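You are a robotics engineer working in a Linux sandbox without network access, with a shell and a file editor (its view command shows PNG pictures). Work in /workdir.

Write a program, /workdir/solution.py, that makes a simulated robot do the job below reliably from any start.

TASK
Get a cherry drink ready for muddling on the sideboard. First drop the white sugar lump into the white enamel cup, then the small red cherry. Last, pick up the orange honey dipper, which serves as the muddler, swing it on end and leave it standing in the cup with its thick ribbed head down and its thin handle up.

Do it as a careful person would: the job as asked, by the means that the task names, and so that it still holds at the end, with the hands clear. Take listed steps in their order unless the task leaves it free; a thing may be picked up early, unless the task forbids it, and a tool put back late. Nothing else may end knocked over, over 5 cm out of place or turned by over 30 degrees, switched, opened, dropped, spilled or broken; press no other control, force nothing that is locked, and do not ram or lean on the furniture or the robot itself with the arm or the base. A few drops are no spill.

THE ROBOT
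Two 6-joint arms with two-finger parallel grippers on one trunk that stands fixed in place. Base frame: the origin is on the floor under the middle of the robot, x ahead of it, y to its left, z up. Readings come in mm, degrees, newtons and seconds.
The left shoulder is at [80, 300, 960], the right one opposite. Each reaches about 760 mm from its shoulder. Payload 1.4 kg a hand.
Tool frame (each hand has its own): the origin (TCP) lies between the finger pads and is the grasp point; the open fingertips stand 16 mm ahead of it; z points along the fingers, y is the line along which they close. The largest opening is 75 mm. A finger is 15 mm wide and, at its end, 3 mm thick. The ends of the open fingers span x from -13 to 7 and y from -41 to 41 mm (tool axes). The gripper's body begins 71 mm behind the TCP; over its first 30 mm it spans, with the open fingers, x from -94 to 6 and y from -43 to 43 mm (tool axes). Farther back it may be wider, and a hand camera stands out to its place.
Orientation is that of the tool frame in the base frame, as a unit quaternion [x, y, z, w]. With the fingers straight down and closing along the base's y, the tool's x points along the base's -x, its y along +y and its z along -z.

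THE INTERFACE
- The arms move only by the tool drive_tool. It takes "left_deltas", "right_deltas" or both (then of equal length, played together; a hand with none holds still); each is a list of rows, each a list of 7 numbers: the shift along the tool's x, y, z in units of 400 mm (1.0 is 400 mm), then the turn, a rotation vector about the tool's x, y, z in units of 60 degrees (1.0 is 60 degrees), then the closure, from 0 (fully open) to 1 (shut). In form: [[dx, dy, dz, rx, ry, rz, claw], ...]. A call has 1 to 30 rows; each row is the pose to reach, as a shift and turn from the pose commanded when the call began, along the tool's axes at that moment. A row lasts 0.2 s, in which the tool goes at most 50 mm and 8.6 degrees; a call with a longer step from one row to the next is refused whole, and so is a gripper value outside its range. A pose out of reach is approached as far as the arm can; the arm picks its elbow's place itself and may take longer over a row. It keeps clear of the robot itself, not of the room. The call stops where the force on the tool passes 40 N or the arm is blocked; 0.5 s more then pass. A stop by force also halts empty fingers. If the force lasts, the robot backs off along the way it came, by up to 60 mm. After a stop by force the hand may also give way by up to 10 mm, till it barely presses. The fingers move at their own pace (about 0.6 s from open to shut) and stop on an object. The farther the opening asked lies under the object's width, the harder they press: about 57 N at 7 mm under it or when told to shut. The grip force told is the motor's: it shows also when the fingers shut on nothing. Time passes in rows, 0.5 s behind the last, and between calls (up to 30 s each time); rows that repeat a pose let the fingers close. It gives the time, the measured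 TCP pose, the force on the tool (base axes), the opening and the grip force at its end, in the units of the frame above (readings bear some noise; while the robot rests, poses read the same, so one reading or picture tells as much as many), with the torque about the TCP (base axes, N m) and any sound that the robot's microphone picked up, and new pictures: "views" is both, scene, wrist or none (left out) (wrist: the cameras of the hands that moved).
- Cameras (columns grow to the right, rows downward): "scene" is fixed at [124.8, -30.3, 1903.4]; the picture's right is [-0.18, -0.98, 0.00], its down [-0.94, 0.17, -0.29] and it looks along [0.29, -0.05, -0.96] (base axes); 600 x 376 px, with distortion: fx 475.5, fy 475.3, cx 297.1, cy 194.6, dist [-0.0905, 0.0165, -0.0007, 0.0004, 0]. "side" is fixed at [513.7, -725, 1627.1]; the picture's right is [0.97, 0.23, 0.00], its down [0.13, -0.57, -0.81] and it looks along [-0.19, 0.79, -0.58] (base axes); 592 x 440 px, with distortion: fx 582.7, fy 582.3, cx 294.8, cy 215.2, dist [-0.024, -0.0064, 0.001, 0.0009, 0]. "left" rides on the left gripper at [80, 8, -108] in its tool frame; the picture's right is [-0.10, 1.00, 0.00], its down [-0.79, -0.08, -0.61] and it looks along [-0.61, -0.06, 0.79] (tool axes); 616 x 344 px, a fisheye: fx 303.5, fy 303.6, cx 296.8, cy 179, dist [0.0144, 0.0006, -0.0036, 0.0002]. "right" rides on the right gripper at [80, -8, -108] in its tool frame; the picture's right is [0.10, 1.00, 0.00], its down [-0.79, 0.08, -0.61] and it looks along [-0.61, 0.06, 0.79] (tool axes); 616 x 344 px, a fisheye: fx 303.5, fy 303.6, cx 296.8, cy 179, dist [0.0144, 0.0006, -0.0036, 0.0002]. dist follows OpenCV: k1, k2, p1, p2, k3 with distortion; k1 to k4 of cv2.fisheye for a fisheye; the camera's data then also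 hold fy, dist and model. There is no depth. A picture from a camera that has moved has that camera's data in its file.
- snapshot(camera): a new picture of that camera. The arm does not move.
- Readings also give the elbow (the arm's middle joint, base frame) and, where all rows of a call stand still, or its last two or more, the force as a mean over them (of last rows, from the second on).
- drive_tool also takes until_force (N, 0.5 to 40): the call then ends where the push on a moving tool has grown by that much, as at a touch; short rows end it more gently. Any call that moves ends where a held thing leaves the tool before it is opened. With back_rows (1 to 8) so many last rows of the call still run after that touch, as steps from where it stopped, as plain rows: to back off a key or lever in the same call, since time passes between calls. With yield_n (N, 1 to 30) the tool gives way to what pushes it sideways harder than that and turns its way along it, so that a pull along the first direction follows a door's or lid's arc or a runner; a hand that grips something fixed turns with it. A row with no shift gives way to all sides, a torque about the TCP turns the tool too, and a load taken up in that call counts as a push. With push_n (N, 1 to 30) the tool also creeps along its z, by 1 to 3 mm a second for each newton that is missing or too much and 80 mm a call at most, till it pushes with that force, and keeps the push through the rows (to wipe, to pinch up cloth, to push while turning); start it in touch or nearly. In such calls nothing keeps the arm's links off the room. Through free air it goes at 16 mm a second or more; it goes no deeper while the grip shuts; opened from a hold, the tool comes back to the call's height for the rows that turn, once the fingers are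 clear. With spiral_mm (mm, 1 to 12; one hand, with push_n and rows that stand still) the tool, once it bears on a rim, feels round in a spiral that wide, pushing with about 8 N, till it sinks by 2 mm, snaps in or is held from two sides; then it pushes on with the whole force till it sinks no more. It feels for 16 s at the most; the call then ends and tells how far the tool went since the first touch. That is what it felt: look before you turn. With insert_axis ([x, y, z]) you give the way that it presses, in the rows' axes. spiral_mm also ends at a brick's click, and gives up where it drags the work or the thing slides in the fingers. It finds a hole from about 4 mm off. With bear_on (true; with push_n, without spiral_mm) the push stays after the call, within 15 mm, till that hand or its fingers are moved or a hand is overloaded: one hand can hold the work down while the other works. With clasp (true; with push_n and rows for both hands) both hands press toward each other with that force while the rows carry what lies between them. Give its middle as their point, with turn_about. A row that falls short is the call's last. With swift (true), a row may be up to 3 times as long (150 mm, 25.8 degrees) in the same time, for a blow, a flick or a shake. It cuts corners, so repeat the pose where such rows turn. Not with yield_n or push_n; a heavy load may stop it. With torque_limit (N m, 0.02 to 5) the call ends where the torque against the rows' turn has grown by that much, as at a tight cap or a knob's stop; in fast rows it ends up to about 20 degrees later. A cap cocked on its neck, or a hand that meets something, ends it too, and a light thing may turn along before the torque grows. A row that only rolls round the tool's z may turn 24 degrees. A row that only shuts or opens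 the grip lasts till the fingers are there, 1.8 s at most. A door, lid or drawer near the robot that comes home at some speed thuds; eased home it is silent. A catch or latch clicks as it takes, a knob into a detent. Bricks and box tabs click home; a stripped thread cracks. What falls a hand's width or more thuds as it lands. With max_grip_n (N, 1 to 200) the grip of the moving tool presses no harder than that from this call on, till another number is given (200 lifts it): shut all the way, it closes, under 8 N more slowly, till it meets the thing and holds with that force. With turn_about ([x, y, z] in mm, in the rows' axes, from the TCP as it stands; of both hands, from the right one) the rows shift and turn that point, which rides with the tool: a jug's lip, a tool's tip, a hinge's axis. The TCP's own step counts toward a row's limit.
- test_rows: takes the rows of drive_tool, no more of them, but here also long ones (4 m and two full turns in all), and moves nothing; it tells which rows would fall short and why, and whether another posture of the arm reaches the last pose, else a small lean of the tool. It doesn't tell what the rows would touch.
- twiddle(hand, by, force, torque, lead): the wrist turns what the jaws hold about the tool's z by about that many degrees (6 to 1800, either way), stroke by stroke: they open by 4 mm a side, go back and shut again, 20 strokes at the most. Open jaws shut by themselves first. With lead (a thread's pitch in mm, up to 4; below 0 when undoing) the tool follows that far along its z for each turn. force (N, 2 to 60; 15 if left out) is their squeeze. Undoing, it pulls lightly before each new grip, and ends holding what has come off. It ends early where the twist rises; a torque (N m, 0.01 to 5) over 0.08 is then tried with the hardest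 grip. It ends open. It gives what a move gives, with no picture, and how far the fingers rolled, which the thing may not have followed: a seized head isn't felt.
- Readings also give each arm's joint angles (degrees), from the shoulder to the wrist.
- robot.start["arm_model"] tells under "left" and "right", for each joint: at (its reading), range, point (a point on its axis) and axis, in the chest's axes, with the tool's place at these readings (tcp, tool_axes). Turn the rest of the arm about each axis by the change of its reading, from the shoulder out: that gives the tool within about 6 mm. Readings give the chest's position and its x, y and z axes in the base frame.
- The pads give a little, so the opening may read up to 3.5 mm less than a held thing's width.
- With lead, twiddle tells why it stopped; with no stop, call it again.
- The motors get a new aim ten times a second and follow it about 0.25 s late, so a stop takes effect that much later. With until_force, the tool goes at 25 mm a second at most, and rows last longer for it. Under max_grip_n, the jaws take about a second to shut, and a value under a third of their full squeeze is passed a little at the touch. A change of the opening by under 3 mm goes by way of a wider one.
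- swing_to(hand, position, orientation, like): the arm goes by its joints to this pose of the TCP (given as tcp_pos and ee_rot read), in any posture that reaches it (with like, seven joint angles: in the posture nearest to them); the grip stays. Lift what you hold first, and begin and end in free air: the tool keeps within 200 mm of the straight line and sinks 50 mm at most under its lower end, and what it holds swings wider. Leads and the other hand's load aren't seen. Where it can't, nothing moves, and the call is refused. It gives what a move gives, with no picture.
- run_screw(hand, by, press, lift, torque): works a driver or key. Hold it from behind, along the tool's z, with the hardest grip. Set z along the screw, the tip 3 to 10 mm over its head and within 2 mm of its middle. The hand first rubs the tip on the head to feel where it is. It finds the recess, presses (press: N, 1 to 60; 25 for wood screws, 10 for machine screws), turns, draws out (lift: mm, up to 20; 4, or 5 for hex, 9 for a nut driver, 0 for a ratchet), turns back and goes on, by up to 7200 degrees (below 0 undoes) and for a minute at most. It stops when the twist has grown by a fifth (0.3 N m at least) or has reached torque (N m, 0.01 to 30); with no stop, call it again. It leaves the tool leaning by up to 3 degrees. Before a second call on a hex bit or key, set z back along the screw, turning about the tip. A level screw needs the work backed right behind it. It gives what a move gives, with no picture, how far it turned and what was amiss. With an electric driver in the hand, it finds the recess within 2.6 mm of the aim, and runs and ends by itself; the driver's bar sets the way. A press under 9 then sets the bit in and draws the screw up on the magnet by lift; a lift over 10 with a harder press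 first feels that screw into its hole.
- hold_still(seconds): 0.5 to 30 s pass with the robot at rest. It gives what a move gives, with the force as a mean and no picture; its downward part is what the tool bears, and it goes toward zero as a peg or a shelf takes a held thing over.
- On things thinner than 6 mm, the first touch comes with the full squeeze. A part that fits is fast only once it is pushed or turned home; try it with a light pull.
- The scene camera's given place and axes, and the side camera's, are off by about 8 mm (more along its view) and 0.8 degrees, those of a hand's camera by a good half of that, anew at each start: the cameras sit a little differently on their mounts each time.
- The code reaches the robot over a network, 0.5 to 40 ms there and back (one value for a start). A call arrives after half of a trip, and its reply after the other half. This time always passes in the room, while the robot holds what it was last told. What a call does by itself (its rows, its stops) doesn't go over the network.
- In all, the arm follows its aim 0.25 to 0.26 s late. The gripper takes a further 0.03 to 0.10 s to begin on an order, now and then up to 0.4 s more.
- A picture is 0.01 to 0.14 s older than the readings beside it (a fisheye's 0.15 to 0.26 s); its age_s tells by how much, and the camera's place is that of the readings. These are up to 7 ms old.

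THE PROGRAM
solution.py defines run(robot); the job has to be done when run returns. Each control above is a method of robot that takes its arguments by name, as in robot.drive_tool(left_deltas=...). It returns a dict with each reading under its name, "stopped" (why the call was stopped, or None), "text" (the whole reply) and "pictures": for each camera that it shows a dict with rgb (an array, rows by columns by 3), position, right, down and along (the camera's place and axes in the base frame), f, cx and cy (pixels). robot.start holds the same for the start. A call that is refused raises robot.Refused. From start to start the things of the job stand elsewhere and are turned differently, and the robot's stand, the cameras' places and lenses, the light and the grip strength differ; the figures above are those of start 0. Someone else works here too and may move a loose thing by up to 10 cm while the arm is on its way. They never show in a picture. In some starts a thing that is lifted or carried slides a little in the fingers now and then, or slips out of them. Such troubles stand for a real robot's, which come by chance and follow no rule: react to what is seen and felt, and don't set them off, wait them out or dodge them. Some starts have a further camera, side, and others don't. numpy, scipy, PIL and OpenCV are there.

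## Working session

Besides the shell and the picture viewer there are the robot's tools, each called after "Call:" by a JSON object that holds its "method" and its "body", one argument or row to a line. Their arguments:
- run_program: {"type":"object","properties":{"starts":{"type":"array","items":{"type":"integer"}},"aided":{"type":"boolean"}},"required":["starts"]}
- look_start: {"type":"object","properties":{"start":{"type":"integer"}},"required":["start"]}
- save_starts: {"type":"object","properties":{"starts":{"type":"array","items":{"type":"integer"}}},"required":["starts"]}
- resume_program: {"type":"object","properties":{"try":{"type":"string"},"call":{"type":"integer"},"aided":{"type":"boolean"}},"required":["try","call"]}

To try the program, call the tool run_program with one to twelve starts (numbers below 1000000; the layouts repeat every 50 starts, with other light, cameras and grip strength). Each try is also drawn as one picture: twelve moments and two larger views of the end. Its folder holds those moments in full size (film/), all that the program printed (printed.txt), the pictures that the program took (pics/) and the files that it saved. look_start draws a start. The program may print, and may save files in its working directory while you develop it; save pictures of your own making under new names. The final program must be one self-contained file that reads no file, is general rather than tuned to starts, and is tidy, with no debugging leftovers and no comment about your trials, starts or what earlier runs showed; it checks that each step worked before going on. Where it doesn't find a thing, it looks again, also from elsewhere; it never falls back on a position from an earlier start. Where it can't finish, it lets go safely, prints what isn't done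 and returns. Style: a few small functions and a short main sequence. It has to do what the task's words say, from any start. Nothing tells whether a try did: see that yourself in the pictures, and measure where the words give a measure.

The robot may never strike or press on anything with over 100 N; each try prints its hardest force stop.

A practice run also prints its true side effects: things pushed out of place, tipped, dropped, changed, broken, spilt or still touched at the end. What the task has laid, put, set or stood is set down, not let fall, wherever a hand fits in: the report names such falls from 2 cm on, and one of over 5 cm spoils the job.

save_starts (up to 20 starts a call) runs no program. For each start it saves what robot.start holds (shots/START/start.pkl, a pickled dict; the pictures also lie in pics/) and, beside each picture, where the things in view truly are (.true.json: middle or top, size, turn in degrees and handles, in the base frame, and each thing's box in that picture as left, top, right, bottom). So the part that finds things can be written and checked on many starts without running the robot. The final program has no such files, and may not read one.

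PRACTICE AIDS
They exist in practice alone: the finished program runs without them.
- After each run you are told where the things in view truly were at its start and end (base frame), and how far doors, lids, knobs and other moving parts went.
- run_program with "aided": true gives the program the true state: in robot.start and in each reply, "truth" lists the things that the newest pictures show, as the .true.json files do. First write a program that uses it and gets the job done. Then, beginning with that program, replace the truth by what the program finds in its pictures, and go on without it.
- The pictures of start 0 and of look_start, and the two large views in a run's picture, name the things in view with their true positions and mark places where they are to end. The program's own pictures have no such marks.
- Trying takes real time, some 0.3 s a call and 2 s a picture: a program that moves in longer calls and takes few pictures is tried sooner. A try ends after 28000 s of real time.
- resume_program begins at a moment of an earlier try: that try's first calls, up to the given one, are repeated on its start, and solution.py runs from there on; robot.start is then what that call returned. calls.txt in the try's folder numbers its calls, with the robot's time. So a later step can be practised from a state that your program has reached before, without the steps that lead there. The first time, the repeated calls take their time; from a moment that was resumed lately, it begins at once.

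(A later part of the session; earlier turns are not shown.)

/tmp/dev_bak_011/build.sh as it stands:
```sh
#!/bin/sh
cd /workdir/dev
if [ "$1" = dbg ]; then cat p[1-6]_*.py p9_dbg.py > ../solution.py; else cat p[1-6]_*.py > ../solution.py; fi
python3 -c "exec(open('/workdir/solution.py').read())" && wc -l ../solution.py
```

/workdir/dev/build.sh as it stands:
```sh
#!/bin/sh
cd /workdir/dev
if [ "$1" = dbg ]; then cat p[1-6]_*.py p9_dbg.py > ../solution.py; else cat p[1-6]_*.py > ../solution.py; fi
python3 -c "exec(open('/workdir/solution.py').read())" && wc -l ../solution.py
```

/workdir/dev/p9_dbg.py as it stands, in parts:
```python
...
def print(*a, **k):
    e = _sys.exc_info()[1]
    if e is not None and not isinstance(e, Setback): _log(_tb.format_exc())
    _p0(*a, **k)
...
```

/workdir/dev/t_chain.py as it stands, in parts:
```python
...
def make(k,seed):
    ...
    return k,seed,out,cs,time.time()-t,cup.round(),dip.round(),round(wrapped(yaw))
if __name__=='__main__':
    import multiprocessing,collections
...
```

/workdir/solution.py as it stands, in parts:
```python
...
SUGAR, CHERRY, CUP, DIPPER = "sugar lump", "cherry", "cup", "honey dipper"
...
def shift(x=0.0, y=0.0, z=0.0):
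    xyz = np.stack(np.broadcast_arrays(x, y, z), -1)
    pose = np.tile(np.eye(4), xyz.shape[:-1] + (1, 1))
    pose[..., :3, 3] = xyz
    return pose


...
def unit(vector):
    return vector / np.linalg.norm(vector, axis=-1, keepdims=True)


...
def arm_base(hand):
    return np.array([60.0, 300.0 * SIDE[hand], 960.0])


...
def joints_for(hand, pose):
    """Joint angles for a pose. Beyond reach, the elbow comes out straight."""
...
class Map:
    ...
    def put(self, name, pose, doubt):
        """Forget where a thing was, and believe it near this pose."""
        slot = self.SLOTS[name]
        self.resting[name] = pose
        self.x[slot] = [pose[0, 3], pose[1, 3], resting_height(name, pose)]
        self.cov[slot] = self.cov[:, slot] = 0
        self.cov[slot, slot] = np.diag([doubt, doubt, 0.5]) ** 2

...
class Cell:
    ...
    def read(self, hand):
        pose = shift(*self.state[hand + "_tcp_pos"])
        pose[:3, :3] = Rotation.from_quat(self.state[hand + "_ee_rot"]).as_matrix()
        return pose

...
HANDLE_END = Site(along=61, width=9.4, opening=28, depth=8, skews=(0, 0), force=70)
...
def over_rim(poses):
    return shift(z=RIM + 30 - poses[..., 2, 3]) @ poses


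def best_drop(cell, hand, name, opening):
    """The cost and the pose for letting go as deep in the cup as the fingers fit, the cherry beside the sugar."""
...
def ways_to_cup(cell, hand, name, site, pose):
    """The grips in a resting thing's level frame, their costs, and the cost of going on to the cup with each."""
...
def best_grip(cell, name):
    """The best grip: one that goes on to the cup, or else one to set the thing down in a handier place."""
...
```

Call:
{"method": "run_program", "body": {
  "starts": [500,505,509,515,519,522,526,537,538,541,544,549]
}}

```text
start 500: the program ran to its end; ended at 170 s after 173 calls; force stops 0; side effects: none; picture: runs/039_start500/film.png
truly, at the start (base frame, mm): sugar lump middle [425.0, 262.0, 896.0], turned -97.0 degrees; enamel cup middle [541.0, 17.0, 925.0], turned -95.0 degrees; cherry middle [549.0, 134.0, 900.0], turned -142.0 degrees; honey dipper middle [387.0, -75.0, 906.0], turned -177.0 degrees; boiled potato middle [386.0, -290.0, 913.0], turned 72.0 degrees; ricer saucer middle [463.0, -440.0, 910.0], turned -90.0 degrees; potato ricer middle [479.0, -440.0, 983.0], turned -90.0 degrees; left sideboard drawer middle [438.0, 270.0, 774.0], slid to 0.0 (shut 0.0, open 256.0); boiled potato middle [446.0, -290.0, 913.0], turned 99.0 degrees; boiled potato dish middle [446.0, -290.0, 902.0], turned -90.0 degrees; boiled potato middle [506.0, -290.0, 913.0], turned 81.0 degrees; potato ricer lever middle [571.0, -440.0, 1211.0], turned to 98.0 degrees (shut 0.0, open 98.0); right sideboard drawer middle [438.0, -270.0, 774.0], slid to 0.0 (shut 0.0, open 256.0)
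truly, at the end (base frame, mm): sugar lump middle [535.0, 28.0, 900.0], turned -39.0 degrees; enamel cup middle [538.0, 20.0, 925.0], turned -97.0 degrees; cherry middle [547.0, 2.0, 906.0], turned -64.0 degrees; honey dipper middle [522.0, 23.0, 959.0], turned 144.0 degrees; boiled potato middle [386.0, -290.0, 913.0], turned 72.0 degrees; boiled potato middle [446.0, -290.0, 913.0], turned 99.0 degrees; boiled potato dish middle [446.0, -290.0, 902.0], turned -90.0 degrees; boiled potato middle [506.0, -290.0, 913.0], turned 81.0 degrees; ricer saucer middle [463.0, -440.0, 910.0], turned -90.0 degrees; potato ricer middle [479.0, -440.0, 983.0], turned -90.0 degrees; right sideboard drawer middle [438.0, -270.0, 774.0], slid to 0.0 (shut 0.0, open 256.0); left sideboard drawer middle [438.0, 270.0, 774.0], slid to 0.0 (shut 0.0, open 256.0); potato ricer lever middle [571.0, -440.0, 1211.0], turned to 98.0 degrees (shut 0.0, open 98.0)
truly, parts that move: left sideboard drawer slides from 0 (shut) to 256 (open) mm: 0 at the start, 0 to 0 on the way, 0 at the end; potato ricer lever turns from 0 (shut) to 98 (open) degrees: 98 at the start, 98 to 98 on the way, 98 at the end; right sideboard drawer slides from 0 (shut) to 256 (open) mm: 0 at the start, 0 to 0 on the way, 0 at the end; bay leaf drawer slides from 0 (shut) to 98 (open) mm: 0 at the start, 0 to 0 on the way, 0 at the end; nutmeg drawer slides from 0 (shut) to 98 (open) mm: 0 at the start, 0 to 0 on the way, 0 at the end; cinnamon drawer slides from 0 (shut) to 98 (open) mm: 0 at the start, 0 to 0 on the way, 0 at the end; dried chilli drawer slides from 0 (shut) to 98 (open) mm: 0 at the start, 0 to 0 on the way, 0 at the end; vanilla drawer slides from 0 (shut) to 98 (open) mm: 0 at the start, 0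 to 0 on the way, 0 at the end

start 505: the program ran to its end; ended at 267 s after 287 calls; force stops 0; side effects: none; picture: runs/039_start505/film.png
truly, at the start (base frame, mm): sugar lump middle [455.0, 146.0, 896.0], turned -40.0 degrees; enamel cup middle [636.0, 47.0, 925.0], turned -37.0 degrees; cherry middle [488.0, 237.0, 900.0], turned -175.0 degrees; honey dipper middle [501.0, 23.0, 906.0], turned 130.0 degrees; boiled potato middle [486.0, -340.0, 913.0], turned 72.0 degrees; boiled potato dish middle [546.0, -340.0, 902.0], turned -90.0 degrees; boiled potato middle [546.0, -340.0, 913.0], turned 99.0 degrees; right sideboard drawer middle [538.0, -320.0, 774.0], slid to 0.0 (shut 0.0, open 256.0); left sideboard drawer middle [538.0, 220.0, 774.0], slid to 0.0 (shut 0.0, open 256.0); boiled potato middle [606.0, -340.0, 913.0], turned 81.0 degrees; ricer saucer middle [563.0, -490.0, 910.0], turned -90.0 degrees; potato ricer middle [579.0, -490.0, 983.0], turned -90.0 degrees
truly, at the end (base frame, mm): sugar lump middle [638.0, 56.0, 900.0], turned -116.0 degrees; enamel cup middle [636.0, 48.0, 925.0], turned -37.0 degrees; cherry middle [626.0, 35.0, 904.0], turned 150.0 degrees; honey dipper middle [641.0, 55.0, 956.0], turned -8.0 degrees; boiled potato middle [486.0, -340.0, 913.0], turned 72.0 degrees; boiled potato middle [546.0, -340.0, 913.0], turned 99.0 degrees; boiled potato dish middle [546.0, -340.0, 902.0], turned -90.0 degrees; boiled potato middle [606.0, -340.0, 913.0], turned 81.0 degrees; left sideboard drawer middle [538.0, 220.0, 774.0], slid to 0.0 (shut 0.0, open 256.0); right sideboard drawer middle [538.0, -320.0, 774.0], slid to 0.0 (shut 0.0, open 256.0); ricer saucer middle [563.0, -490.0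, 910.0], turned -90.0 degrees; potato ricer middle [579.0, -490.0, 983.0], turned -90.0 degrees
truly, parts that move: right sideboard drawer slides from 0 (shut) to 256 (open) mm: 0 at the start, 0 to 0 on the way, 0 at the end; left sideboard drawer slides from 0 (shut) to 256 (open) mm: 0 at the start, 0 to 0 on the way, 0 at the end; bay leaf drawer slides from 0 (shut) to 98 (open) mm: 0 at the start, 0 to 0 on the way, 0 at the end; potato ricer lever turns from 0 (shut) to 98 (open) degrees: 98 at the start, 98 to 98 on the way, 98 at the end; vanilla drawer slides from 0 (shut) to 98 (open) mm: 0 at the start, 0 to 0 on the way, 0 at the end; star anise drawer slides from 0 (shut) to 98 (open) mm: 0 at the start, 0 to 0 on the way, 0 at the end; nutmeg drawer slides from 0 (shut) to 98 (open) mm: 0 at the start, 0 to 0 on the way, 0 at the end; cinnamon drawer slides from 0 (shut) to 98 (open) mm: 0 at the start, 0 to 0 on the way, 0 at the end
Trying again: the cup is not where it was.
Trying again: the cup is not where it was.
Trying again: the cup is not where it was.

start 509: the program ran to its end; ended at 329 s after 324 calls; force stops 0; side effects: none; picture: runs/039_start509/film.png
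truly, at the start (base frame, mm): sugar lump middle [449.0, 235.0, 896.0], turned -150.0 degrees; enamel cup middle [581.0, -116.0, 925.0], turned 113.0 degrees; cherry middle [573.0, 86.0, 900.0], turned 37.0 degrees; honey dipper middle [719.0, -88.0, 906.0], turned -25.0 degrees; boiled potato middle [486.0, -340.0, 913.0], turned 72.0 degrees; boiled potato dish middle [546.0, -340.0, 902.0], turned -90.0 degrees; boiled potato middle [546.0, -340.0, 913.0], turned 99.0 degrees; right sideboard drawer middle [538.0, -320.0, 774.0], slid to 0.0 (shut 0.0, open 256.0); left sideboard drawer middle [538.0, 220.0, 774.0], slid to 0.0 (shut 0.0, open 256.0); boiled potato middle [606.0, -340.0, 913.0], turned 81.0 degrees; ricer saucer middle [563.0, -490.0, 910.0], turned -90.0 degrees; potato ricer middle [579.0, -490.0, 983.0], turned -90.0 degrees
truly, at the end (base frame, mm): sugar lump middle [569.0, -128.0, 903.0], turned -175.0 degrees; enamel cup middle [569.0, -132.0, 925.0], turned 116.0 degrees; cherry middle [555.0, -146.0, 905.0], turned -95.0 degrees; honey dipper middle [583.0, -127.0, 961.0], turned 15.0 degrees; boiled potato middle [486.0, -340.0, 913.0], turned 72.0 degrees; boiled potato middle [546.0, -340.0, 913.0], turned 99.0 degrees; boiled potato dish middle [546.0, -340.0, 902.0], turned -90.0 degrees; boiled potato middle [606.0, -340.0, 913.0], turned 81.0 degrees; right sideboard drawer middle [538.0, -320.0, 774.0], slid to 0.0 (shut 0.0, open 256.0); ricer saucer middle [563.0, -490.0, 910.0], turned -90.0 degrees; potato ricer middle [579.0, -490.0, 983.0], turned -90.0 degrees; left sideboard drawer middle [538.0, 220.0, 774.0], slid to 0.0 (shut 0.0, open 256.0)
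truly, parts that move: right sideboard drawer slides from 0 (shut) to 256 (open) mm: 0 at the start, 0 to 0 on the way, 0 at the end; left sideboard drawer slides from 0 (shut) to 256 (open) mm: 0 at the start, 0 to 0 on the way, 0 at the end; bay leaf drawer slides from 0 (shut) to 98 (open) mm: 0 at the start, 0 to 0 on the way, 0 at the end; potato ricer lever turns from 0 (shut) to 98 (open) degrees: 98 at the start, 98 to 98 on the way, 98 at the end; vanilla drawer slides from 0 (shut) to 98 (open) mm: 0 at the start, 0 to 0 on the way, 0 at the end; star anise drawer slides from 0 (shut) to 98 (open) mm: 0 at the start, 0 to 0 on the way, 0 at the end; nutmeg drawer slides from 0 (shut) to 98 (open) mm: 0 at the start, 0 to 0 on the way, 0 at the end; cinnamon drawer slides from 0 (shut) to 98 (open) mm: 0 at the start, 0 to 0 on the way, 0 at the end

start 515: the program ran to its end; ended at 239 s after 237 calls; force stops 0; side effects: none; picture: runs/039_start515/film.png
truly, at the start (base frame, mm): sugar lump middle [440.0, 78.0, 896.0], turned -55.0 degrees; enamel cup middle [527.0, 46.0, 925.0], turned -16.0 degrees; cherry middle [438.0, 23.0, 900.0], turned 46.0 degrees; honey dipper middle [589.0, -110.0, 906.0], turned 98.0 degrees; boiled potato middle [386.0, -390.0, 913.0], turned 72.0 degrees; boiled potato middle [446.0, -390.0, 913.0], turned 99.0 degrees; boiled potato dish middle [446.0, -390.0, 902.0], turned -90.0 degrees; ricer saucer middle [463.0, -540.0, 910.0], turned -90.0 degrees; potato ricer middle [479.0, -540.0, 983.0], turned -90.0 degrees; boiled potato middle [506.0, -390.0, 913.0], turned 81.0 degrees; left sideboard drawer middle [438.0, 170.0, 774.0], slid to 0.0 (shut 0.0, open 256.0); right sideboard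 drawer middle [438.0, -370.0, 774.0], slid to 0.0 (shut 0.0, open 256.0); potato ricer lever middle [571.0, -540.0, 1211.0], turned to 98.0 degrees (shut 0.0, open 98.0)
truly, at the end (base frame, mm): sugar lump middle [531.0, 31.0, 900.0], turned -29.0 degrees; enamel cup middle [523.0, 43.0, 925.0], turned -14.0 degrees; cherry middle [538.0, 55.0, 904.0], turned 162.0 degrees; honey dipper middle [508.0, 44.0, 954.0], turned 151.0 degrees; boiled potato middle [386.0, -390.0, 913.0], turned 72.0 degrees; boiled potato middle [446.0, -390.0, 913.0], turned 99.0 degrees; boiled potato dish middle [446.0, -390.0, 902.0], turned -90.0 degrees; boiled potato middle [506.0, -390.0, 913.0], turned 81.0 degrees; left sideboard drawer middle [438.0, 170.0, 774.0], slid to 0.0 (shut 0.0, open 256.0); right sideboard drawer middle [438.0, -370.0, 774.0], slid to 0.0 (shut 0.0, open 256.0); ricer saucer middle [463.0, -540.0, 910.0], turned -90.0 degrees; potato ricer middle [479.0, -540.0, 983.0], turned -90.0 degrees
truly, parts that move: left sideboard drawer slides from 0 (shut) to 256 (open) mm: 0 at the start, 0 to 0 on the way, 0 at the end; right sideboard drawer slides from 0 (shut) to 256 (open) mm: 0 at the start, 0 to 0 on the way, 0 at the end; potato ricer lever turns from 0 (shut) to 98 (open) degrees: 98 at the start, 98 to 98 on the way, 98 at the end; bay leaf drawer slides from 0 (shut) to 98 (open) mm: 0 at the start, 0 to 0 on the way, 0 at the end; nutmeg drawer slides from 0 (shut) to 98 (open) mm: 0 at the start, 0 to 0 on the way, 0 at the end; dried chilli drawer slides from 0 (shut) to 98 (open) mm: 0 at the start, 0 to 0 on the way, 0 at the end; star anise drawer slides from 0 (shut) to 98 (open) mm: 0 at the start, 0 to 0 on the way, 0 at the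 end; vanilla drawer slides from 0 (shut) to 98 (open) mm: 0 at the start, 0 to 0 on the way, 0 at the end

start 519: the program ran to its end; ended at 242 s after 248 calls; force stops 0; side effects: none; picture: runs/039_start519/film.png
truly, at the start (base frame, mm): sugar lump middle [650.0, 123.0, 896.0], turned -167.0 degrees; enamel cup middle [672.0, -12.0, 925.0], turned 141.0 degrees; cherry middle [528.0, 119.0, 900.0], turned -69.0 degrees; honey dipper middle [507.0, -61.0, 906.0], turned 180.0 degrees; boiled potato middle [486.0, -340.0, 913.0], turned 72.0 degrees; boiled potato dish middle [546.0, -340.0, 902.0], turned -90.0 degrees; boiled potato middle [546.0, -340.0, 913.0], turned 99.0 degrees; right sideboard drawer middle [538.0, -320.0, 774.0], slid to 0.0 (shut 0.0, open 256.0); left sideboard drawer middle [538.0, 220.0, 774.0], slid to 0.0 (shut 0.0, open 256.0); boiled potato middle [606.0, -340.0, 913.0], turned 81.0 degrees; ricer saucer middle [563.0, -490.0, 910.0], turned -90.0 degrees; potato ricer middle [579.0, -490.0, 983.0], turned -90.0 degrees
truly, at the end (base frame, mm): sugar lump middle [681.0, -21.0, 900.0], turned 131.0 degrees; enamel cup middle [672.0, -12.0, 925.0], turned 141.0 degrees; cherry middle [669.0, 4.0, 902.0], turned -148.0 degrees; honey dipper middle [678.0, -20.0, 956.0], turned 83.0 degrees; boiled potato middle [486.0, -340.0, 913.0], turned 72.0 degrees; boiled potato middle [546.0, -340.0, 913.0], turned 99.0 degrees; boiled potato dish middle [546.0, -340.0, 902.0], turned -90.0 degrees; boiled potato middle [606.0, -340.0, 913.0], turned 81.0 degrees; left sideboard drawer middle [538.0, 220.0, 774.0], slid to 0.0 (shut 0.0, open 256.0); right sideboard drawer middle [538.0, -320.0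, 774.0], slid to 0.0 (shut 0.0, open 256.0); ricer saucer middle [563.0, -490.0, 910.0], turned -90.0 degrees; potato ricer middle [579.0, -490.0, 983.0], turned -90.0 degrees
truly, parts that move: right sideboard drawer slides from 0 (shut) to 256 (open) mm: 0 at the start, 0 to 0 on the way, 0 at the end; left sideboard drawer slides from 0 (shut) to 256 (open) mm: 0 at the start, 0 to 0 on the way, 0 at the end; bay leaf drawer slides from 0 (shut) to 98 (open) mm: 0 at the start, 0 to 0 on the way, 0 at the end; potato ricer lever turns from 0 (shut) to 98 (open) degrees: 98 at the start, 98 to 98 on the way, 98 at the end; vanilla drawer slides from 0 (shut) to 98 (open) mm: 0 at the start, 0 to 0 on the way, 0 at the end; star anise drawer slides from 0 (shut) to 98 (open) mm: 0 at the start, 0 to 0 on the way, 0 at the end; nutmeg drawer slides from 0 (shut) to 98 (open) mm: 0 at the start, 0 to 0 on the way, 0 at the end; cinnamon drawer slides from 0 (shut) to 98 (open) mm: 0 at the start, 0 to 0 on the way, 0 at the end

start 522: the program ran to its end; ended at 196 s after 193 calls; force stops 0; side effects: none; picture: runs/039_start522/film.png
truly, at the start (base frame, mm): sugar lump middle [481.0, 165.0, 896.0], turned -155.0 degrees; enamel cup middle [408.0, -72.0, 925.0], turned -132.0 degrees; cherry middle [660.0, 193.0, 900.0], turned 9.0 degrees; honey dipper middle [606.0, -180.0, 906.0], turned 93.0 degrees; boiled potato middle [436.0, -340.0, 913.0], turned 72.0 degrees; boiled potato dish middle [496.0, -340.0, 902.0], turned -90.0 degrees; boiled potato middle [496.0, -340.0, 913.0], turned 99.0 degrees; right sideboard drawer middle [488.0, -320.0, 774.0], slid to 0.0 (shut 0.0, open 256.0); left sideboard drawer middle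 [488.0, 220.0, 774.0], slid to 0.0 (shut 0.0, open 256.0); boiled potato middle [556.0, -340.0, 913.0], turned 81.0 degrees; ricer saucer middle [513.0, -490.0, 910.0], turned -90.0 degrees; potato ricer middle [529.0, -490.0, 983.0], turned -90.0 degrees
truly, at the end (base frame, mm): sugar lump middle [419.0, -78.0, 900.0], turned -130.0 degrees; enamel cup middle [408.0, -72.0, 925.0], turned -132.0 degrees; cherry middle [404.0, -54.0, 904.0], turned 52.0 degrees; honey dipper middle [405.0, -86.0, 956.0], turned -131.0 degrees; boiled potato middle [436.0, -340.0, 913.0], turned 72.0 degrees; boiled potato middle [496.0, -340.0, 913.0], turned 99.0 degrees; boiled potato dish middle [496.0, -340.0, 902.0], turned -90.0 degrees; boiled potato middle [556.0, -340.0, 913.0], turned 81.0 degrees; left sideboard drawer middle [488.0, 220.0, 774.0], slid to 0.0 (shut 0.0, open 256.0); right sideboard drawer middle [488.0, -320.0, 774.0], slid to 0.0 (shut 0.0, open 256.0); ricer saucer middle [513.0, -490.0, 910.0], turned -90.0 degrees; potato ricer middle [529.0, -490.0, 983.0], turned -90.0 degrees
truly, parts that move: right sideboard drawer slides from 0 (shut) to 256 (open) mm: 0 at the start, 0 to 0 on the way, 0 at the end; left sideboard drawer slides from 0 (shut) to 256 (open) mm: 0 at the start, 0 to 0 on the way, 0 at the end; potato ricer lever turns from 0 (shut) to 98 (open) degrees: 98 at the start, 98 to 98 on the way, 98 at the end; bay leaf drawer slides from 0 (shut) to 98 (open) mm: 0 at the start, 0 to 0 on the way, 0 at the end; nutmeg drawer slides from 0 (shut) to 98 (open) mm: 0 at the start, 0 to 0 on the way, 0 at the end; vanilla drawer slides from 0 (shut) to 98 (open) mm: 0 at the start, 0 to 0 on the way, 0 at the end; star anise drawer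 slides from 0 (shut) to 98 (open) mm: 0 at the start, 0 to 0 on the way, 0 at the end; cinnamon drawer slides from 0 (shut) to 98 (open) mm: 0 at the start, 0 to 0 on the way, 0 at the end

start 526: the program ran to its end; ended at 239 s after 251 calls; force stops 0; side effects: none; picture: runs/039_start526/film.png
truly, at the start (base frame, mm): sugar lump middle [699.0, 122.0, 896.0], turned -164.0 degrees; enamel cup middle [484.0, 72.0, 925.0], turned -18.0 degrees; cherry middle [503.0, 233.0, 900.0], turned -95.0 degrees; honey dipper middle [649.0, -197.0, 906.0], turned 126.0 degrees; boiled potato middle [536.0, -340.0, 913.0], turned 72.0 degrees; boiled potato dish middle [596.0, -340.0, 902.0], turned -90.0 degrees; boiled potato middle [596.0, -340.0, 913.0], turned 99.0 degrees; right sideboard drawer middle [588.0, -320.0, 774.0], slid to 0.0 (shut 0.0, open 256.0); left sideboard drawer middle [588.0, 220.0, 774.0], slid to 0.0 (shut 0.0, open 256.0); boiled potato middle [656.0, -340.0, 913.0], turned 81.0 degrees; ricer saucer middle [613.0, -490.0, 910.0], turned -90.0 degrees; potato ricer middle [629.0, -490.0, 983.0], turned -90.0 degrees
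truly, at the end (base frame, mm): sugar lump middle [472.0, 61.0, 900.0], turned -114.0 degrees; enamel cup middle [480.0, 75.0, 925.0], turned -16.0 degrees; cherry middle [497.0, 70.0, 904.0], turned -91.0 degrees; honey dipper middle [479.0, 92.0, 952.0], turned 59.0 degrees; boiled potato middle [536.0, -340.0, 913.0], turned 72.0 degrees; boiled potato middle [596.0, -340.0, 913.0], turned 99.0 degrees; boiled potato dish middle [596.0, -340.0, 902.0], turned -90.0 degrees; left sideboard drawer middle [588.0, 220.0, 774.0], slid to 0.0 (shut 0.0, open 256.0); boiled potato middle [656.0, -340.0, 913.0], turned 81.0 degrees
truly, parts that move: right sideboard drawer slides from 0 (shut) to 256 (open) mm: 0 at the start, 0 to 0 on the way, 0 at the end; left sideboard drawer slides from 0 (shut) to 256 (open) mm: 0 at the start, 0 to 0 on the way, 0 at the end; potato ricer lever turns from 0 (shut) to 98 (open) degrees: 98 at the start, 98 to 98 on the way, 98 at the end; nutmeg drawer slides from 0 (shut) to 98 (open) mm: 0 at the start, 0 to 0 on the way, 0 at the end; bay leaf drawer slides from 0 (shut) to 98 (open) mm: 0 at the start, 0 to 0 on the way, 0 at the end; cinnamon drawer slides from 0 (shut) to 98 (open) mm: 0 at the start, 0 to 0 on the way, 0 at the end; dried chilli drawer slides from 0 (shut) to 98 (open) mm: 0 at the start, 0 to 0 on the way, 0 at the end; stock cube drawer slides from 0 (shut) to 98 (open) mm: 0 at the start, 0 to 0 on the way, 0 at the end

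start 537: the program ran to its end; ended at 245 s after 247 calls; force stops 0; side effects: none; picture: runs/039_start537/film.png
truly, at the start (base frame, mm): sugar lump middle [570.0, 67.0, 896.0], turned -116.0 degrees; enamel cup middle [567.0, -33.0, 925.0], turned -98.0 degrees; cherry middle [650.0, 203.0, 900.0], turned 128.0 degrees; honey dipper middle [511.0, -149.0, 906.0], turned -124.0 degrees; boiled potato middle [436.0, -390.0, 913.0], turned 72.0 degrees; boiled potato dish middle [496.0, -390.0, 902.0], turned -90.0 degrees; boiled potato middle [496.0, -390.0, 913.0], turned 99.0 degrees; right sideboard drawer middle [488.0, -370.0, 774.0], slid to 0.0 (shut 0.0, open 256.0); left sideboard drawer middle [488.0, 170.0, 774.0], slid to 0.0 (shut 0.0, open 256.0); boiled potato middle [556.0, -390.0, 913.0], turned 81.0 degrees; ricer saucer middle [513.0, -540.0, 910.0], turned -90.0 degrees; potato ricer middle [529.0, -540.0, 983.0], turned -90.0 degrees
truly, at the end (base frame, mm): sugar lump middle [580.0, -30.0, 900.0], turned -147.0 degrees; enamel cup middle [566.0, -33.0, 925.0], turned -99.0 degrees; cherry middle [567.0, -50.0, 902.0], turned -82.0 degrees; honey dipper middle [564.0, -18.0, 956.0], turned 124.0 degrees; boiled potato middle [436.0, -390.0, 913.0], turned 72.0 degrees; boiled potato middle [496.0, -390.0, 913.0], turned 99.0 degrees; boiled potato dish middle [496.0, -390.0, 902.0], turned -90.0 degrees; boiled potato middle [556.0, -390.0, 913.0], turned 81.0 degrees; left sideboard drawer middle [488.0, 170.0, 774.0], slid to 0.0 (shut 0.0, open 256.0); right sideboard drawer middle [488.0, -370.0, 774.0], slid to 0.0 (shut 0.0, open 256.0); ricer saucer middle [513.0, -540.0, 910.0], turned -90.0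 degrees; potato ricer middle [529.0, -540.0, 983.0], turned -90.0 degrees
truly, parts that move: right sideboard drawer slides from 0 (shut) to 256 (open) mm: 0 at the start, 0 to 0 on the way, 0 at the end; left sideboard drawer slides from 0 (shut) to 256 (open) mm: 0 at the start, 0 to 0 on the way, 0 at the end; potato ricer lever turns from 0 (shut) to 98 (open) degrees: 98 at the start, 98 to 98 on the way, 98 at the end; bay leaf drawer slides from 0 (shut) to 98 (open) mm: 0 at the start, 0 to 0 on the way, 0 at the end; star anise drawer slides from 0 (shut) to 98 (open) mm: 0 at the start, 0 to 0 on the way, 0 at the end; vanilla drawer slides from 0 (shut) to 98 (open) mm: 0 at the start, 0 to 0 on the way, 0 at the end; cinnamon drawer slides from 0 (shut) to 98 (open) mm: 0 at the start, 0 to 0 on the way, 0 at the end; nutmeg drawer slides from 0 (shut) to 98 (open) mm: 0 at the start, 0 to 0 on the way, 0 at the end
Trying again: the sugar lump is not where it was.

start 538: the program ran to its end; ended at 211 s after 217 calls; force stops 0; side effects: none; picture: runs/039_start538/film.png
truly, at the start (base frame, mm): sugar lump middle [523.0, 272.0, 896.0], turned -6.0 degrees; enamel cup middle [496.0, 26.0, 925.0], turned 144.0 degrees; cherry middle [607.0, 232.0, 900.0], turned -15.0 degrees; honey dipper middle [538.0, -95.0, 906.0], turned -117.0 degrees; boiled potato middle [486.0, -340.0, 913.0], turned 72.0 degrees; boiled potato dish middle [546.0, -340.0, 902.0], turned -90.0 degrees; boiled potato middle [546.0, -340.0, 913.0], turned 99.0 degrees; right sideboard drawer middle [538.0, -320.0, 774.0], slid to 0.0 (shut 0.0, open 256.0); left sideboard drawer middle [538.0, 220.0, 774.0], slid to 0.0 (shut 0.0, open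 256.0); boiled potato middle [606.0, -340.0, 913.0], turned 81.0 degrees; ricer saucer middle [563.0, -490.0, 910.0], turned -90.0 degrees; potato ricer middle [579.0, -490.0, 983.0], turned -90.0 degrees
truly, at the end (base frame, mm): sugar lump middle [500.0, 25.0, 900.0], turned -32.0 degrees; enamel cup middle [498.0, 29.0, 925.0], turned 144.0 degrees; cherry middle [480.0, 33.0, 904.0], turned 109.0 degrees; honey dipper middle [504.0, 35.0, 956.0], turned 95.0 degrees; boiled potato middle [486.0, -340.0, 913.0], turned 72.0 degrees; boiled potato middle [546.0, -340.0, 913.0], turned 99.0 degrees; boiled potato dish middle [546.0, -340.0, 902.0], turned -90.0 degrees; left sideboard drawer middle [538.0, 220.0, 774.0], slid to 0.0 (shut 0.0, open 256.0); boiled potato middle [606.0, -340.0, 913.0], turned 81.0 degrees; right sideboard drawer middle [538.0, -320.0, 774.0], slid to 0.0 (shut 0.0, open 256.0); ricer saucer middle [563.0, -490.0, 910.0], turned -90.0 degrees
truly, parts that move: right sideboard drawer slides from 0 (shut) to 256 (open) mm: 0 at the start, 0 to 0 on the way, 0 at the end; left sideboard drawer slides from 0 (shut) to 256 (open) mm: 0 at the start, 0 to 0 on the way, 0 at the end; bay leaf drawer slides from 0 (shut) to 98 (open) mm: 0 at the start, 0 to 0 on the way, 0 at the end; potato ricer lever turns from 0 (shut) to 98 (open) degrees: 98 at the start, 98 to 98 on the way, 98 at the end; vanilla drawer slides from 0 (shut) to 98 (open) mm: 0 at the start, 0 to 0 on the way, 0 at the end; star anise drawer slides from 0 (shut) to 98 (open) mm: 0 at the start, 0 to 0 on the way, 0 at the end; nutmeg drawer slides from 0 (shut) to 98 (open) mm: 0 at the start, 0 to 0 on the way, 0 at the end; cinnamon drawer slides from 0 (shut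) to 98 (open) mm: 0 at the start, 0 to 0 on the way, 0 at the end
Trying again: the honey dipper is not where it was.

start 541: the program ran to its end; ended at 463 s after 444 calls; force stops 0; side effects: none; picture: runs/039_start541/film.png
truly, at the start (base frame, mm): sugar lump middle [697.0, 198.0, 896.0], turned 67.0 degrees; enamel cup middle [539.0, -72.0, 925.0], turned -76.0 degrees; cherry middle [804.0, 71.0, 900.0], turned -78.0 degrees; honey dipper middle [571.0, -186.0, 906.0], turned -39.0 degrees; boiled potato middle [586.0, -390.0, 913.0], turned 72.0 degrees; boiled potato dish middle [646.0, -390.0, 902.0], turned -90.0 degrees; boiled potato middle [646.0, -390.0, 913.0], turned 99.0 degrees; right sideboard drawer middle [638.0, -370.0, 774.0], slid to 0.0 (shut 0.0, open 256.0); left sideboard drawer middle [638.0, 170.0, 774.0], slid to 0.0 (shut 0.0, open 256.0); boiled potato middle [706.0, -390.0, 913.0], turned 81.0 degrees; ricer saucer middle [663.0, -540.0, 910.0], turned -90.0 degrees; potato ricer middle [679.0, -540.0, 983.0], turned -90.0 degrees
truly, at the end (base frame, mm): sugar lump middle [531.0, -61.0, 900.0], turned 45.0 degrees; enamel cup middle [537.0, -70.0, 925.0], turned -76.0 degrees; cherry middle [541.0, -87.0, 902.0], turned 111.0 degrees; honey dipper middle [536.0, -61.0, 956.0], turned 19.0 degrees; boiled potato middle [586.0, -390.0, 913.0], turned 72.0 degrees; boiled potato middle [646.0, -390.0, 913.0], turned 99.0 degrees; boiled potato dish middle [646.0, -390.0, 902.0], turned -90.0 degrees
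truly, parts that move: right sideboard drawer slides from 0 (shut) to 256 (open) mm: 0 at the start, 0 to 0 on the way, 0 at the end; left sideboard drawer slides from 0 (shut) to 256 (open) mm: 0 at the start, 0 to 0 on the way, 0 at the end; nutmeg drawer slides from 0 (shut) to 98 (open) mm: 0 at the start, 0 to 0 on the way, 0 at the end; bay leaf drawer slides from 0 (shut) to 98 (open) mm: 0 at the start, 0 to 0 on the way, 0 at the end; cinnamon drawer slides from 0 (shut) to 98 (open) mm: 0 at the start, 0 to 0 on the way, 0 at the end; potato ricer lever turns from 0 (shut) to 98 (open) degrees: 98 at the start, 98 to 98 on the way, 98 at the end; star anise drawer slides from 0 (shut) to 98 (open) mm: 0 at the start, 0 to 0 on the way, 0 at the end; vanilla drawer slides from 0 (shut) to 98 (open) mm: 0 at the start, 0 to 0 on the way, 0 at the end
Trying again: the sugar lump is not where it was.
Trying again: the honey dipper is not where it was.

start 544: the program ran to its end; ended at 283 s after 275 calls; force stops 0; side effects: none; picture: runs/039_start544/film.png
truly, at the start (base frame, mm): sugar lump middle [489.0, 212.0, 896.0], turned 147.0 degrees; enamel cup middle [499.0, -51.0, 925.0], turned -18.0 degrees; cherry middle [644.0, 58.0, 900.0], turned -86.0 degrees; honey dipper middle [743.0, -190.0, 906.0], turned -67.0 degrees; boiled potato middle [536.0, -340.0, 913.0], turned 72.0 degrees; boiled potato dish middle [596.0, -340.0, 902.0], turned -90.0 degrees; boiled potato middle [596.0, -340.0, 913.0], turned 99.0 degrees; right sideboard drawer middle [588.0, -320.0, 774.0], slid to 0.0 (shut 0.0, open 256.0); left sideboard drawer middle [588.0, 220.0, 774.0], slid to 0.0 (shut 0.0, open 256.0); boiled potato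 middle [656.0, -340.0, 913.0], turned 81.0 degrees; ricer saucer middle [613.0, -490.0, 910.0], turned -90.0 degrees; potato ricer middle [629.0, -490.0, 983.0], turned -90.0 degrees
truly, at the end (base frame, mm): sugar lump middle [513.0, -46.0, 900.0], turned 52.0 degrees; enamel cup middle [501.0, -46.0, 925.0], turned -19.0 degrees; cherry middle [504.0, -62.0, 905.0], turned -44.0 degrees; honey dipper middle [493.0, -32.0, 955.0], turned 142.0 degrees; boiled potato middle [536.0, -340.0, 913.0], turned 72.0 degrees; boiled potato middle [596.0, -340.0, 913.0], turned 99.0 degrees; boiled potato dish middle [596.0, -340.0, 902.0], turned -90.0 degrees; boiled potato middle [656.0, -340.0, 913.0], turned 81.0 degrees; left sideboard drawer middle [588.0, 220.0, 774.0], slid to 0.0 (shut 0.0, open 256.0); right sideboard drawer middle [588.0, -320.0, 774.0], slid to 0.0 (shut 0.0, open 256.0)
truly, parts that move: right sideboard drawer slides from 0 (shut) to 256 (open) mm: 0 at the start, 0 to 0 on the way, 0 at the end; left sideboard drawer slides from 0 (shut) to 256 (open) mm: 0 at the start, 0 to 0 on the way, 0 at the end; potato ricer lever turns from 0 (shut) to 98 (open) degrees: 98 at the start, 98 to 98 on the way, 98 at the end; nutmeg drawer slides from 0 (shut) to 98 (open) mm: 0 at the start, 0 to 0 on the way, 0 at the end; bay leaf drawer slides from 0 (shut) to 98 (open) mm: 0 at the start, 0 to 0 on the way, 0 at the end; cinnamon drawer slides from 0 (shut) to 98 (open) mm: 0 at the start, 0 to 0 on the way, 0 at the end; star anise drawer slides from 0 (shut) to 98 (open) mm: 0 at the start, 0 to 0 on the way, 0 at the end; vanilla drawer slides from 0 (shut) to 98 (open) mm: 0 at the start, 0 to 0 on the way, 0 at the end
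Trying again: the sugar lump is not where it was.
Trying again: stopped in row 6 (right hand): the held thing left the tool; the commanded pose is now the measured one.

start 549: the program ran to its end; ended at 560 s after 587 calls; force stops 0; side effects: none; picture: runs/039_start549/film.png
truly, at the start (base frame, mm): sugar lump middle [656.0, 224.0, 896.0], turned -158.0 degrees; enamel cup middle [696.0, 95.0, 925.0], turned 118.0 degrees; cherry middle [637.0, 278.0, 900.0], turned -83.0 degrees; honey dipper middle [571.0, -192.0, 906.0], turned 34.0 degrees; boiled potato middle [486.0, -290.0, 913.0], turned 72.0 degrees; boiled potato dish middle [546.0, -290.0, 902.0], turned -90.0 degrees; boiled potato middle [546.0, -290.0, 913.0], turned 99.0 degrees; left sideboard drawer middle [538.0, 270.0, 774.0], slid to 0.0 (shut 0.0, open 256.0); right sideboard drawer middle [538.0, -270.0, 774.0], slid to 0.0 (shut 0.0, open 256.0); ricer saucer middle [563.0, -440.0, 910.0], turned -90.0 degrees; boiled potato middle [606.0, -290.0, 913.0], turned 81.0 degrees; potato ricer middle [579.0, -440.0, 983.0], turned -90.0 degrees
truly, at the end (base frame, mm): sugar lump middle [524.0, 206.0, 896.0], turned -100.0 degrees; enamel cup middle [776.0, 87.0, 925.0], turned 122.0 degrees; cherry middle [637.0, 278.0, 900.0], turned -83.0 degrees; honey dipper middle [571.0, -192.0, 906.0], turned 34.0 degrees; boiled potato middle [486.0, -290.0, 913.0], turned 72.0 degrees; boiled potato middle [546.0, -290.0, 913.0], turned 99.0 degrees; boiled potato dish middle [546.0, -290.0, 902.0], turned -90.0 degrees; boiled potato middle [606.0, -290.0, 913.0], turned 81.0 degrees; left sideboard drawer middle [538.0, 270.0, 774.0], slid to 0.0 (shut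 0.0, open 256.0); ricer saucer middle [563.0, -440.0, 910.0], turned -90.0 degrees; right sideboard drawer middle [538.0, -270.0, 774.0], slid to 0.0 (shut 0.0, open 256.0); potato ricer middle [579.0, -440.0, 983.0], turned -90.0 degrees; potato ricer lever middle [671.0, -440.0, 1211.0], turned to 98.0 degrees (shut 0.0, open 98.0)
truly, parts that move: left sideboard drawer slides from 0 (shut) to 256 (open) mm: 0 at the start, 0 to 0 on the way, 0 at the end; right sideboard drawer slides from 0 (shut) to 256 (open) mm: 0 at the start, 0 to 0 on the way, 0 at the end; potato ricer lever turns from 0 (shut) to 98 (open) degrees: 98 at the start, 98 to 98 on the way, 98 at the end; bay leaf drawer slides from 0 (shut) to 98 (open) mm: 0 at the start, 0 to 0 on the way, 0 at the end; vanilla drawer slides from 0 (shut) to 98 (open) mm: 0 at the start, 0 to 0 on the way, 0 at the end; star anise drawer slides from 0 (shut) to 98 (open) mm: 0 at the start, 0 to 0 on the way, 0 at the end; nutmeg drawer slides from 0 (shut) to 98 (open) mm: 0 at the start, 0 to 0 on the way, 0 at the end; cinnamon drawer slides from 0 (shut) to 98 (open) mm: 0 at the start, 0 to 0 on the way, 0 at the end
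Trying again: the cup is not where it was.
Trying again: the cup is not where it was.
Trying again: the cup is not where it was.
Trying again: the cup is not where it was.
Trying again: the cup is not where it was.
Trying again: the cup is not where it was.
Trying again: the cup is not where it was.
Trying again: the cup is not where it was.
Trying again: the cup is not where it was.
Trying again: the cup is not where it was.
Trying again: the cup is not where it was.
Trying again: the cup is not where it was.
Trying again: the cup is not where it was.
Trying again: the cup is not where it was.
Trying again: the cup is not where it was.
Trying again: the cup is not where it was.
Trying again: the cup is not where it was.
Trying again: the cup is not where it was.
Trying again: the cup is not where it was.
Not done: the sugar lump is not in the cup.
```

```bash
cd /workdir; ls runs/039_start549 runs/039_start549/pics | head -20; sed -n '60,110p' runs/039_start549/calls.txt | cut -c1-110
```

```text
runs/039_start549:
calls.txt
film
film.png
pics
printed.txt
solution.py

runs/039_start549/pics:
000_left.json
000_left.png
000_right.json
000_right.png
000_scene.json
000_scene.png
000_side.json
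000_side.png
007_left.json
007_left.png
011_left.json
60 61.0 s drive_tool
61 61.8 s drive_tool
62 61.8 s snapshot
63 62.8 s hold_still
64 62.9 s snapshot
65 63.9 s hold_still
66 63.9 s snapshot
67 65.4 s swing_to
68 67.0 s drive_tool
69 67.7 s swing_to
70 70.6 s drive_tool
71 70.7 s snapshot
72 71.7 s hold_still
73 71.7 s snapshot
74 72.8 s hold_still
75 72.8 s snapshot
76 74.5 s drive_tool
77 75.2 s drive_tool
78 76.1 s drive_tool
79 77.7 s drive_tool
80 78.4 s drive_tool
81 79.3 s drive_tool
82 80.8 s drive_tool
83 81.6 s swing_to
84 84.7 s drive_tool
85 85.5 s swing_to
86 87.0 s drive_tool
87 87.0 s snapshot
88 88.1 s hold_still
89 88.1 s snapshot
90 89.2 s hold_still
91 89.2 s snapshot
92 90.9 s swing_to
93 93.9 s drive_tool
94 94.0 s snapshot
95 95.0 s hold_still
96 95.0 s snapshot
97 96.4 s drive_tool
98 97.4 s hold_still
99 97.5 s snapshot
100 98.5 s drive_tool
101 99.5 s hold_still
102 99.6 s snapshot
103 100.4 s drive_tool
104 101.5 s hold_still
105 101.5 s snapshot
106 102.3 s drive_tool
107 105.5 s drive_tool
108 107.1 s drive_tool
109 107.8 s swing_to
110 110.2 s drive_tool
```

View /workdir/runs/039_start549/film.png

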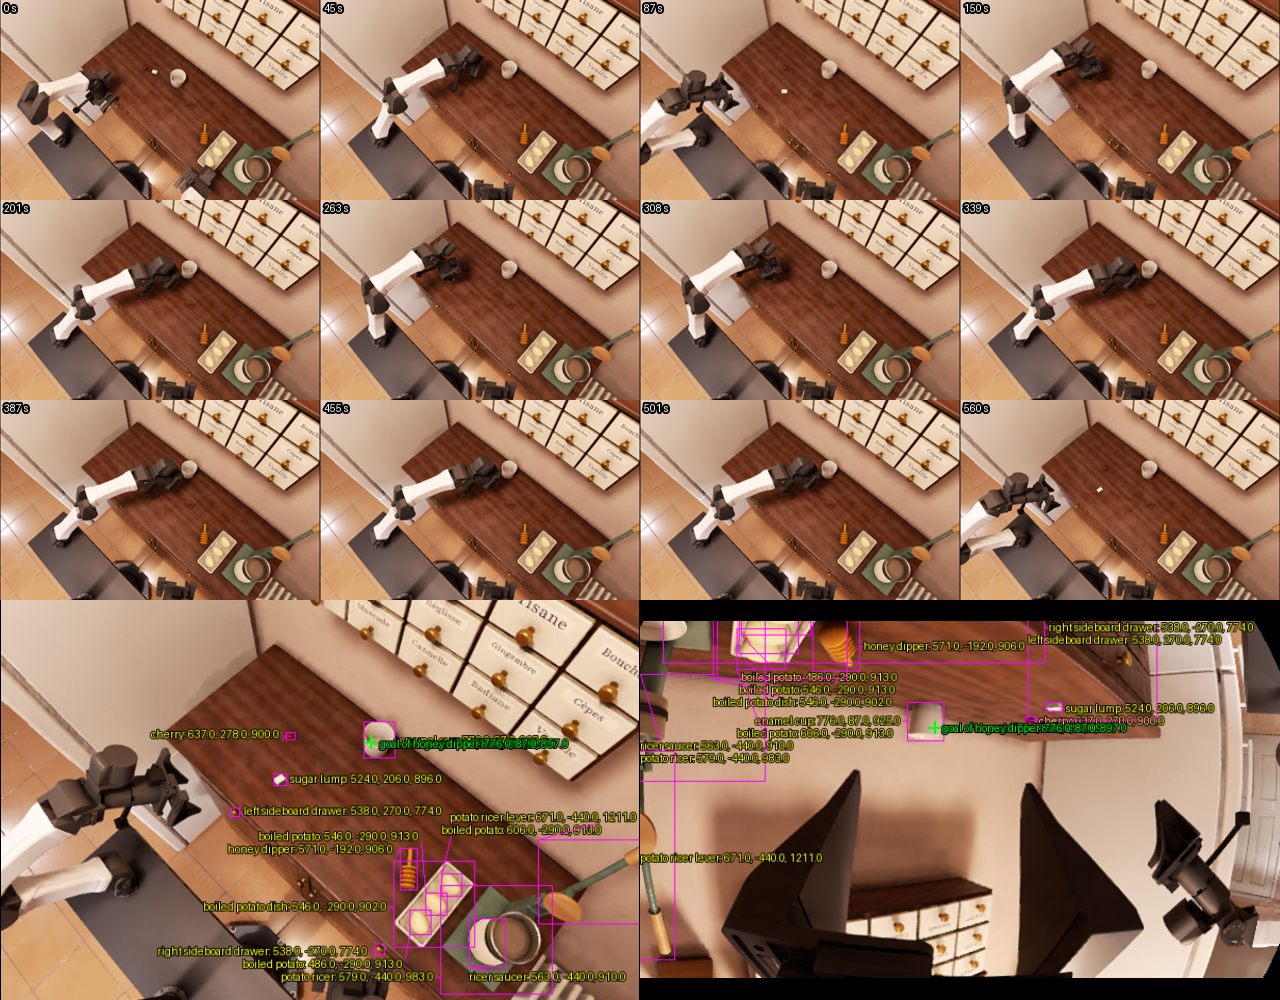

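```bash
cd /workdir && sh dev/build.sh dbg && cat > dev/t_far.py <<'E'
import sys; sys.argv=['x','/workdir/solution.py','0-0']
exec(open('/workdir/dev/t_chain.py').read().split("if __name__")[0])
for r in (690,710,725,735,747,760,775):
    cell,cup,dip,yaw=make(49,0); p=arm_base('left')[:2]+r*unit(np.array([716,-213.]))
    cell.map.put(CUP,shift(*p),1); out=[]
    for n in (SUGAR,CHERRY):
        c,g=best_drop(cell,'left',n,32); out.append('%s %.1f z%.0f tilt%.0f el%.0f/%.0f'%(n[:3],c,g[2,3],np.degrees(np.arccos(-g[2,2])),joints_for('left',g)[2],joints_for('left',over_rim(g))[2]))
    D=shift(600,150,916); cell.map.put(DIPPER,D,1); po,co,on=ways_to_cup(cell,'left',DIPPER,HANDLE_END,D)
    gr=best_grip(cell,CUP)
    print(r,out,'stand %.1f'%on.min(),'cupgrip %.1f'%gr.cost)
E
python3 dev/t_far.py
```

```text
1552 ../solution.py
690 ['sug 6.8 z968 tilt65 el33/27', 'che 8.3 z969 tilt60 el33/27'] stand 6.0 cupgrip 17.2
710 ['sug 7.9 z967 tilt70 el31/26', 'che 9.0 z968 tilt65 el33/26'] stand 6.1 cupgrip inf
725 ['sug 9.4 z966 tilt75 el31/26', 'che 10.1 z967 tilt70 el34/29'] stand 6.6 cupgrip inf
735 ['sug 12.0 z966 tilt75 el28/22', 'che 11.7 z966 tilt75 el33/28'] stand inf cupgrip inf
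747 ['sug 18.3 z966 tilt75 el22/14', 'che 17.3 z966 tilt75 el22/14'] stand inf cupgrip inf
760 ['sug inf z928 tilt10 el0/0', 'che inf z928 tilt10 el0/0'] stand inf cupgrip inf
775 ['sug inf z928 tilt10 el0/0', 'che inf z928 tilt10 el0/0'] stand inf cupgrip inf
```

Call:
{"method": "run_program", "body": {
  "starts": [549],
  "aided": true
}}

```text
start 549: the program ran to its end; ended at 319 s after 318 calls; force stops 0; side effects: none; picture: runs/040_start549/film.png
truly, at the start (base frame, mm): sugar lump middle [656.0, 224.0, 896.0], turned -158.0 degrees; enamel cup middle [696.0, 95.0, 925.0], turned 118.0 degrees; cherry middle [637.0, 278.0, 900.0], turned -83.0 degrees; honey dipper middle [571.0, -192.0, 906.0], turned 34.0 degrees; boiled potato middle [486.0, -290.0, 913.0], turned 72.0 degrees; boiled potato dish middle [546.0, -290.0, 902.0], turned -90.0 degrees; boiled potato middle [546.0, -290.0, 913.0], turned 99.0 degrees; left sideboard drawer middle [538.0, 270.0, 774.0], slid to 0.0 (shut 0.0, open 256.0); right sideboard drawer middle [538.0, -270.0, 774.0], slid to 0.0 (shut 0.0, open 256.0); ricer saucer middle [563.0, -440.0, 910.0], turned -90.0 degrees; boiled potato middle [606.0, -290.0, 913.0], turned 81.0 degrees; potato ricer middle [579.0, -440.0, 983.0], turned -90.0 degrees
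truly, at the end (base frame, mm): sugar lump middle [710.0, 86.0, 900.0], turned 149.0 degrees; enamel cup middle [696.0, 89.0, 925.0], turned 121.0 degrees; cherry middle [698.0, 104.0, 902.0], turned 19.0 degrees; honey dipper middle [682.0, 87.0, 954.0], turned 145.0 degrees; boiled potato middle [486.0, -290.0, 913.0], turned 72.0 degrees; boiled potato middle [546.0, -290.0, 913.0], turned 99.0 degrees; boiled potato dish middle [546.0, -290.0, 902.0], turned -90.0 degrees; boiled potato middle [606.0, -290.0, 913.0], turned 81.0 degrees; left sideboard drawer middle [538.0, 270.0, 774.0], slid to 0.0 (shut 0.0, open 256.0); ricer saucer middle [563.0, -440.0, 910.0], turned -90.0 degrees; right sideboard drawer middle [538.0, -270.0, 774.0], slid to 0.0 (shut 0.0, open 256.0); potato ricer middle [579.0, -440.0, 983.0], turned -90.0 degrees
truly, parts that move: left sideboard drawer slides from 0 (shut) to 256 (open) mm: 0 at the start, 0 to 0 on the way, 0 at the end; right sideboard drawer slides from 0 (shut) to 256 (open) mm: 0 at the start, 0 to 0 on the way, 0 at the end; potato ricer lever turns from 0 (shut) to 98 (open) degrees: 98 at the start, 98 to 98 on the way, 98 at the end; bay leaf drawer slides from 0 (shut) to 98 (open) mm: 0 at the start, 0 to 0 on the way, 0 at the end; vanilla drawer slides from 0 (shut) to 98 (open) mm: 0 at the start, 0 to 0 on the way, 0 at the end; star anise drawer slides from 0 (shut) to 98 (open) mm: 0 at the start, 0 to 0 on the way, 0 at the end; nutmeg drawer slides from 0 (shut) to 98 (open) mm: 0 at the start, 0 to 0 on the way, 0 at the end; cinnamon drawer slides from 0 (shut) to 98 (open) mm: 0 at the start, 0 to 0 on the way, 0 at the end
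Trying again: the honey dipper is not where it was.
Trying again: the cup is not where it was.
```

```bash
cd /workdir; tail -3 solution.py | cut -c1-80
```

```text
    finally:
        _log('CPU %.0f' % (_time.process_time() - t0))
        open('log.txt', 'w').write('\n'.join(_L) + '\n'); [_pickle.dump(_V[i:i +
```

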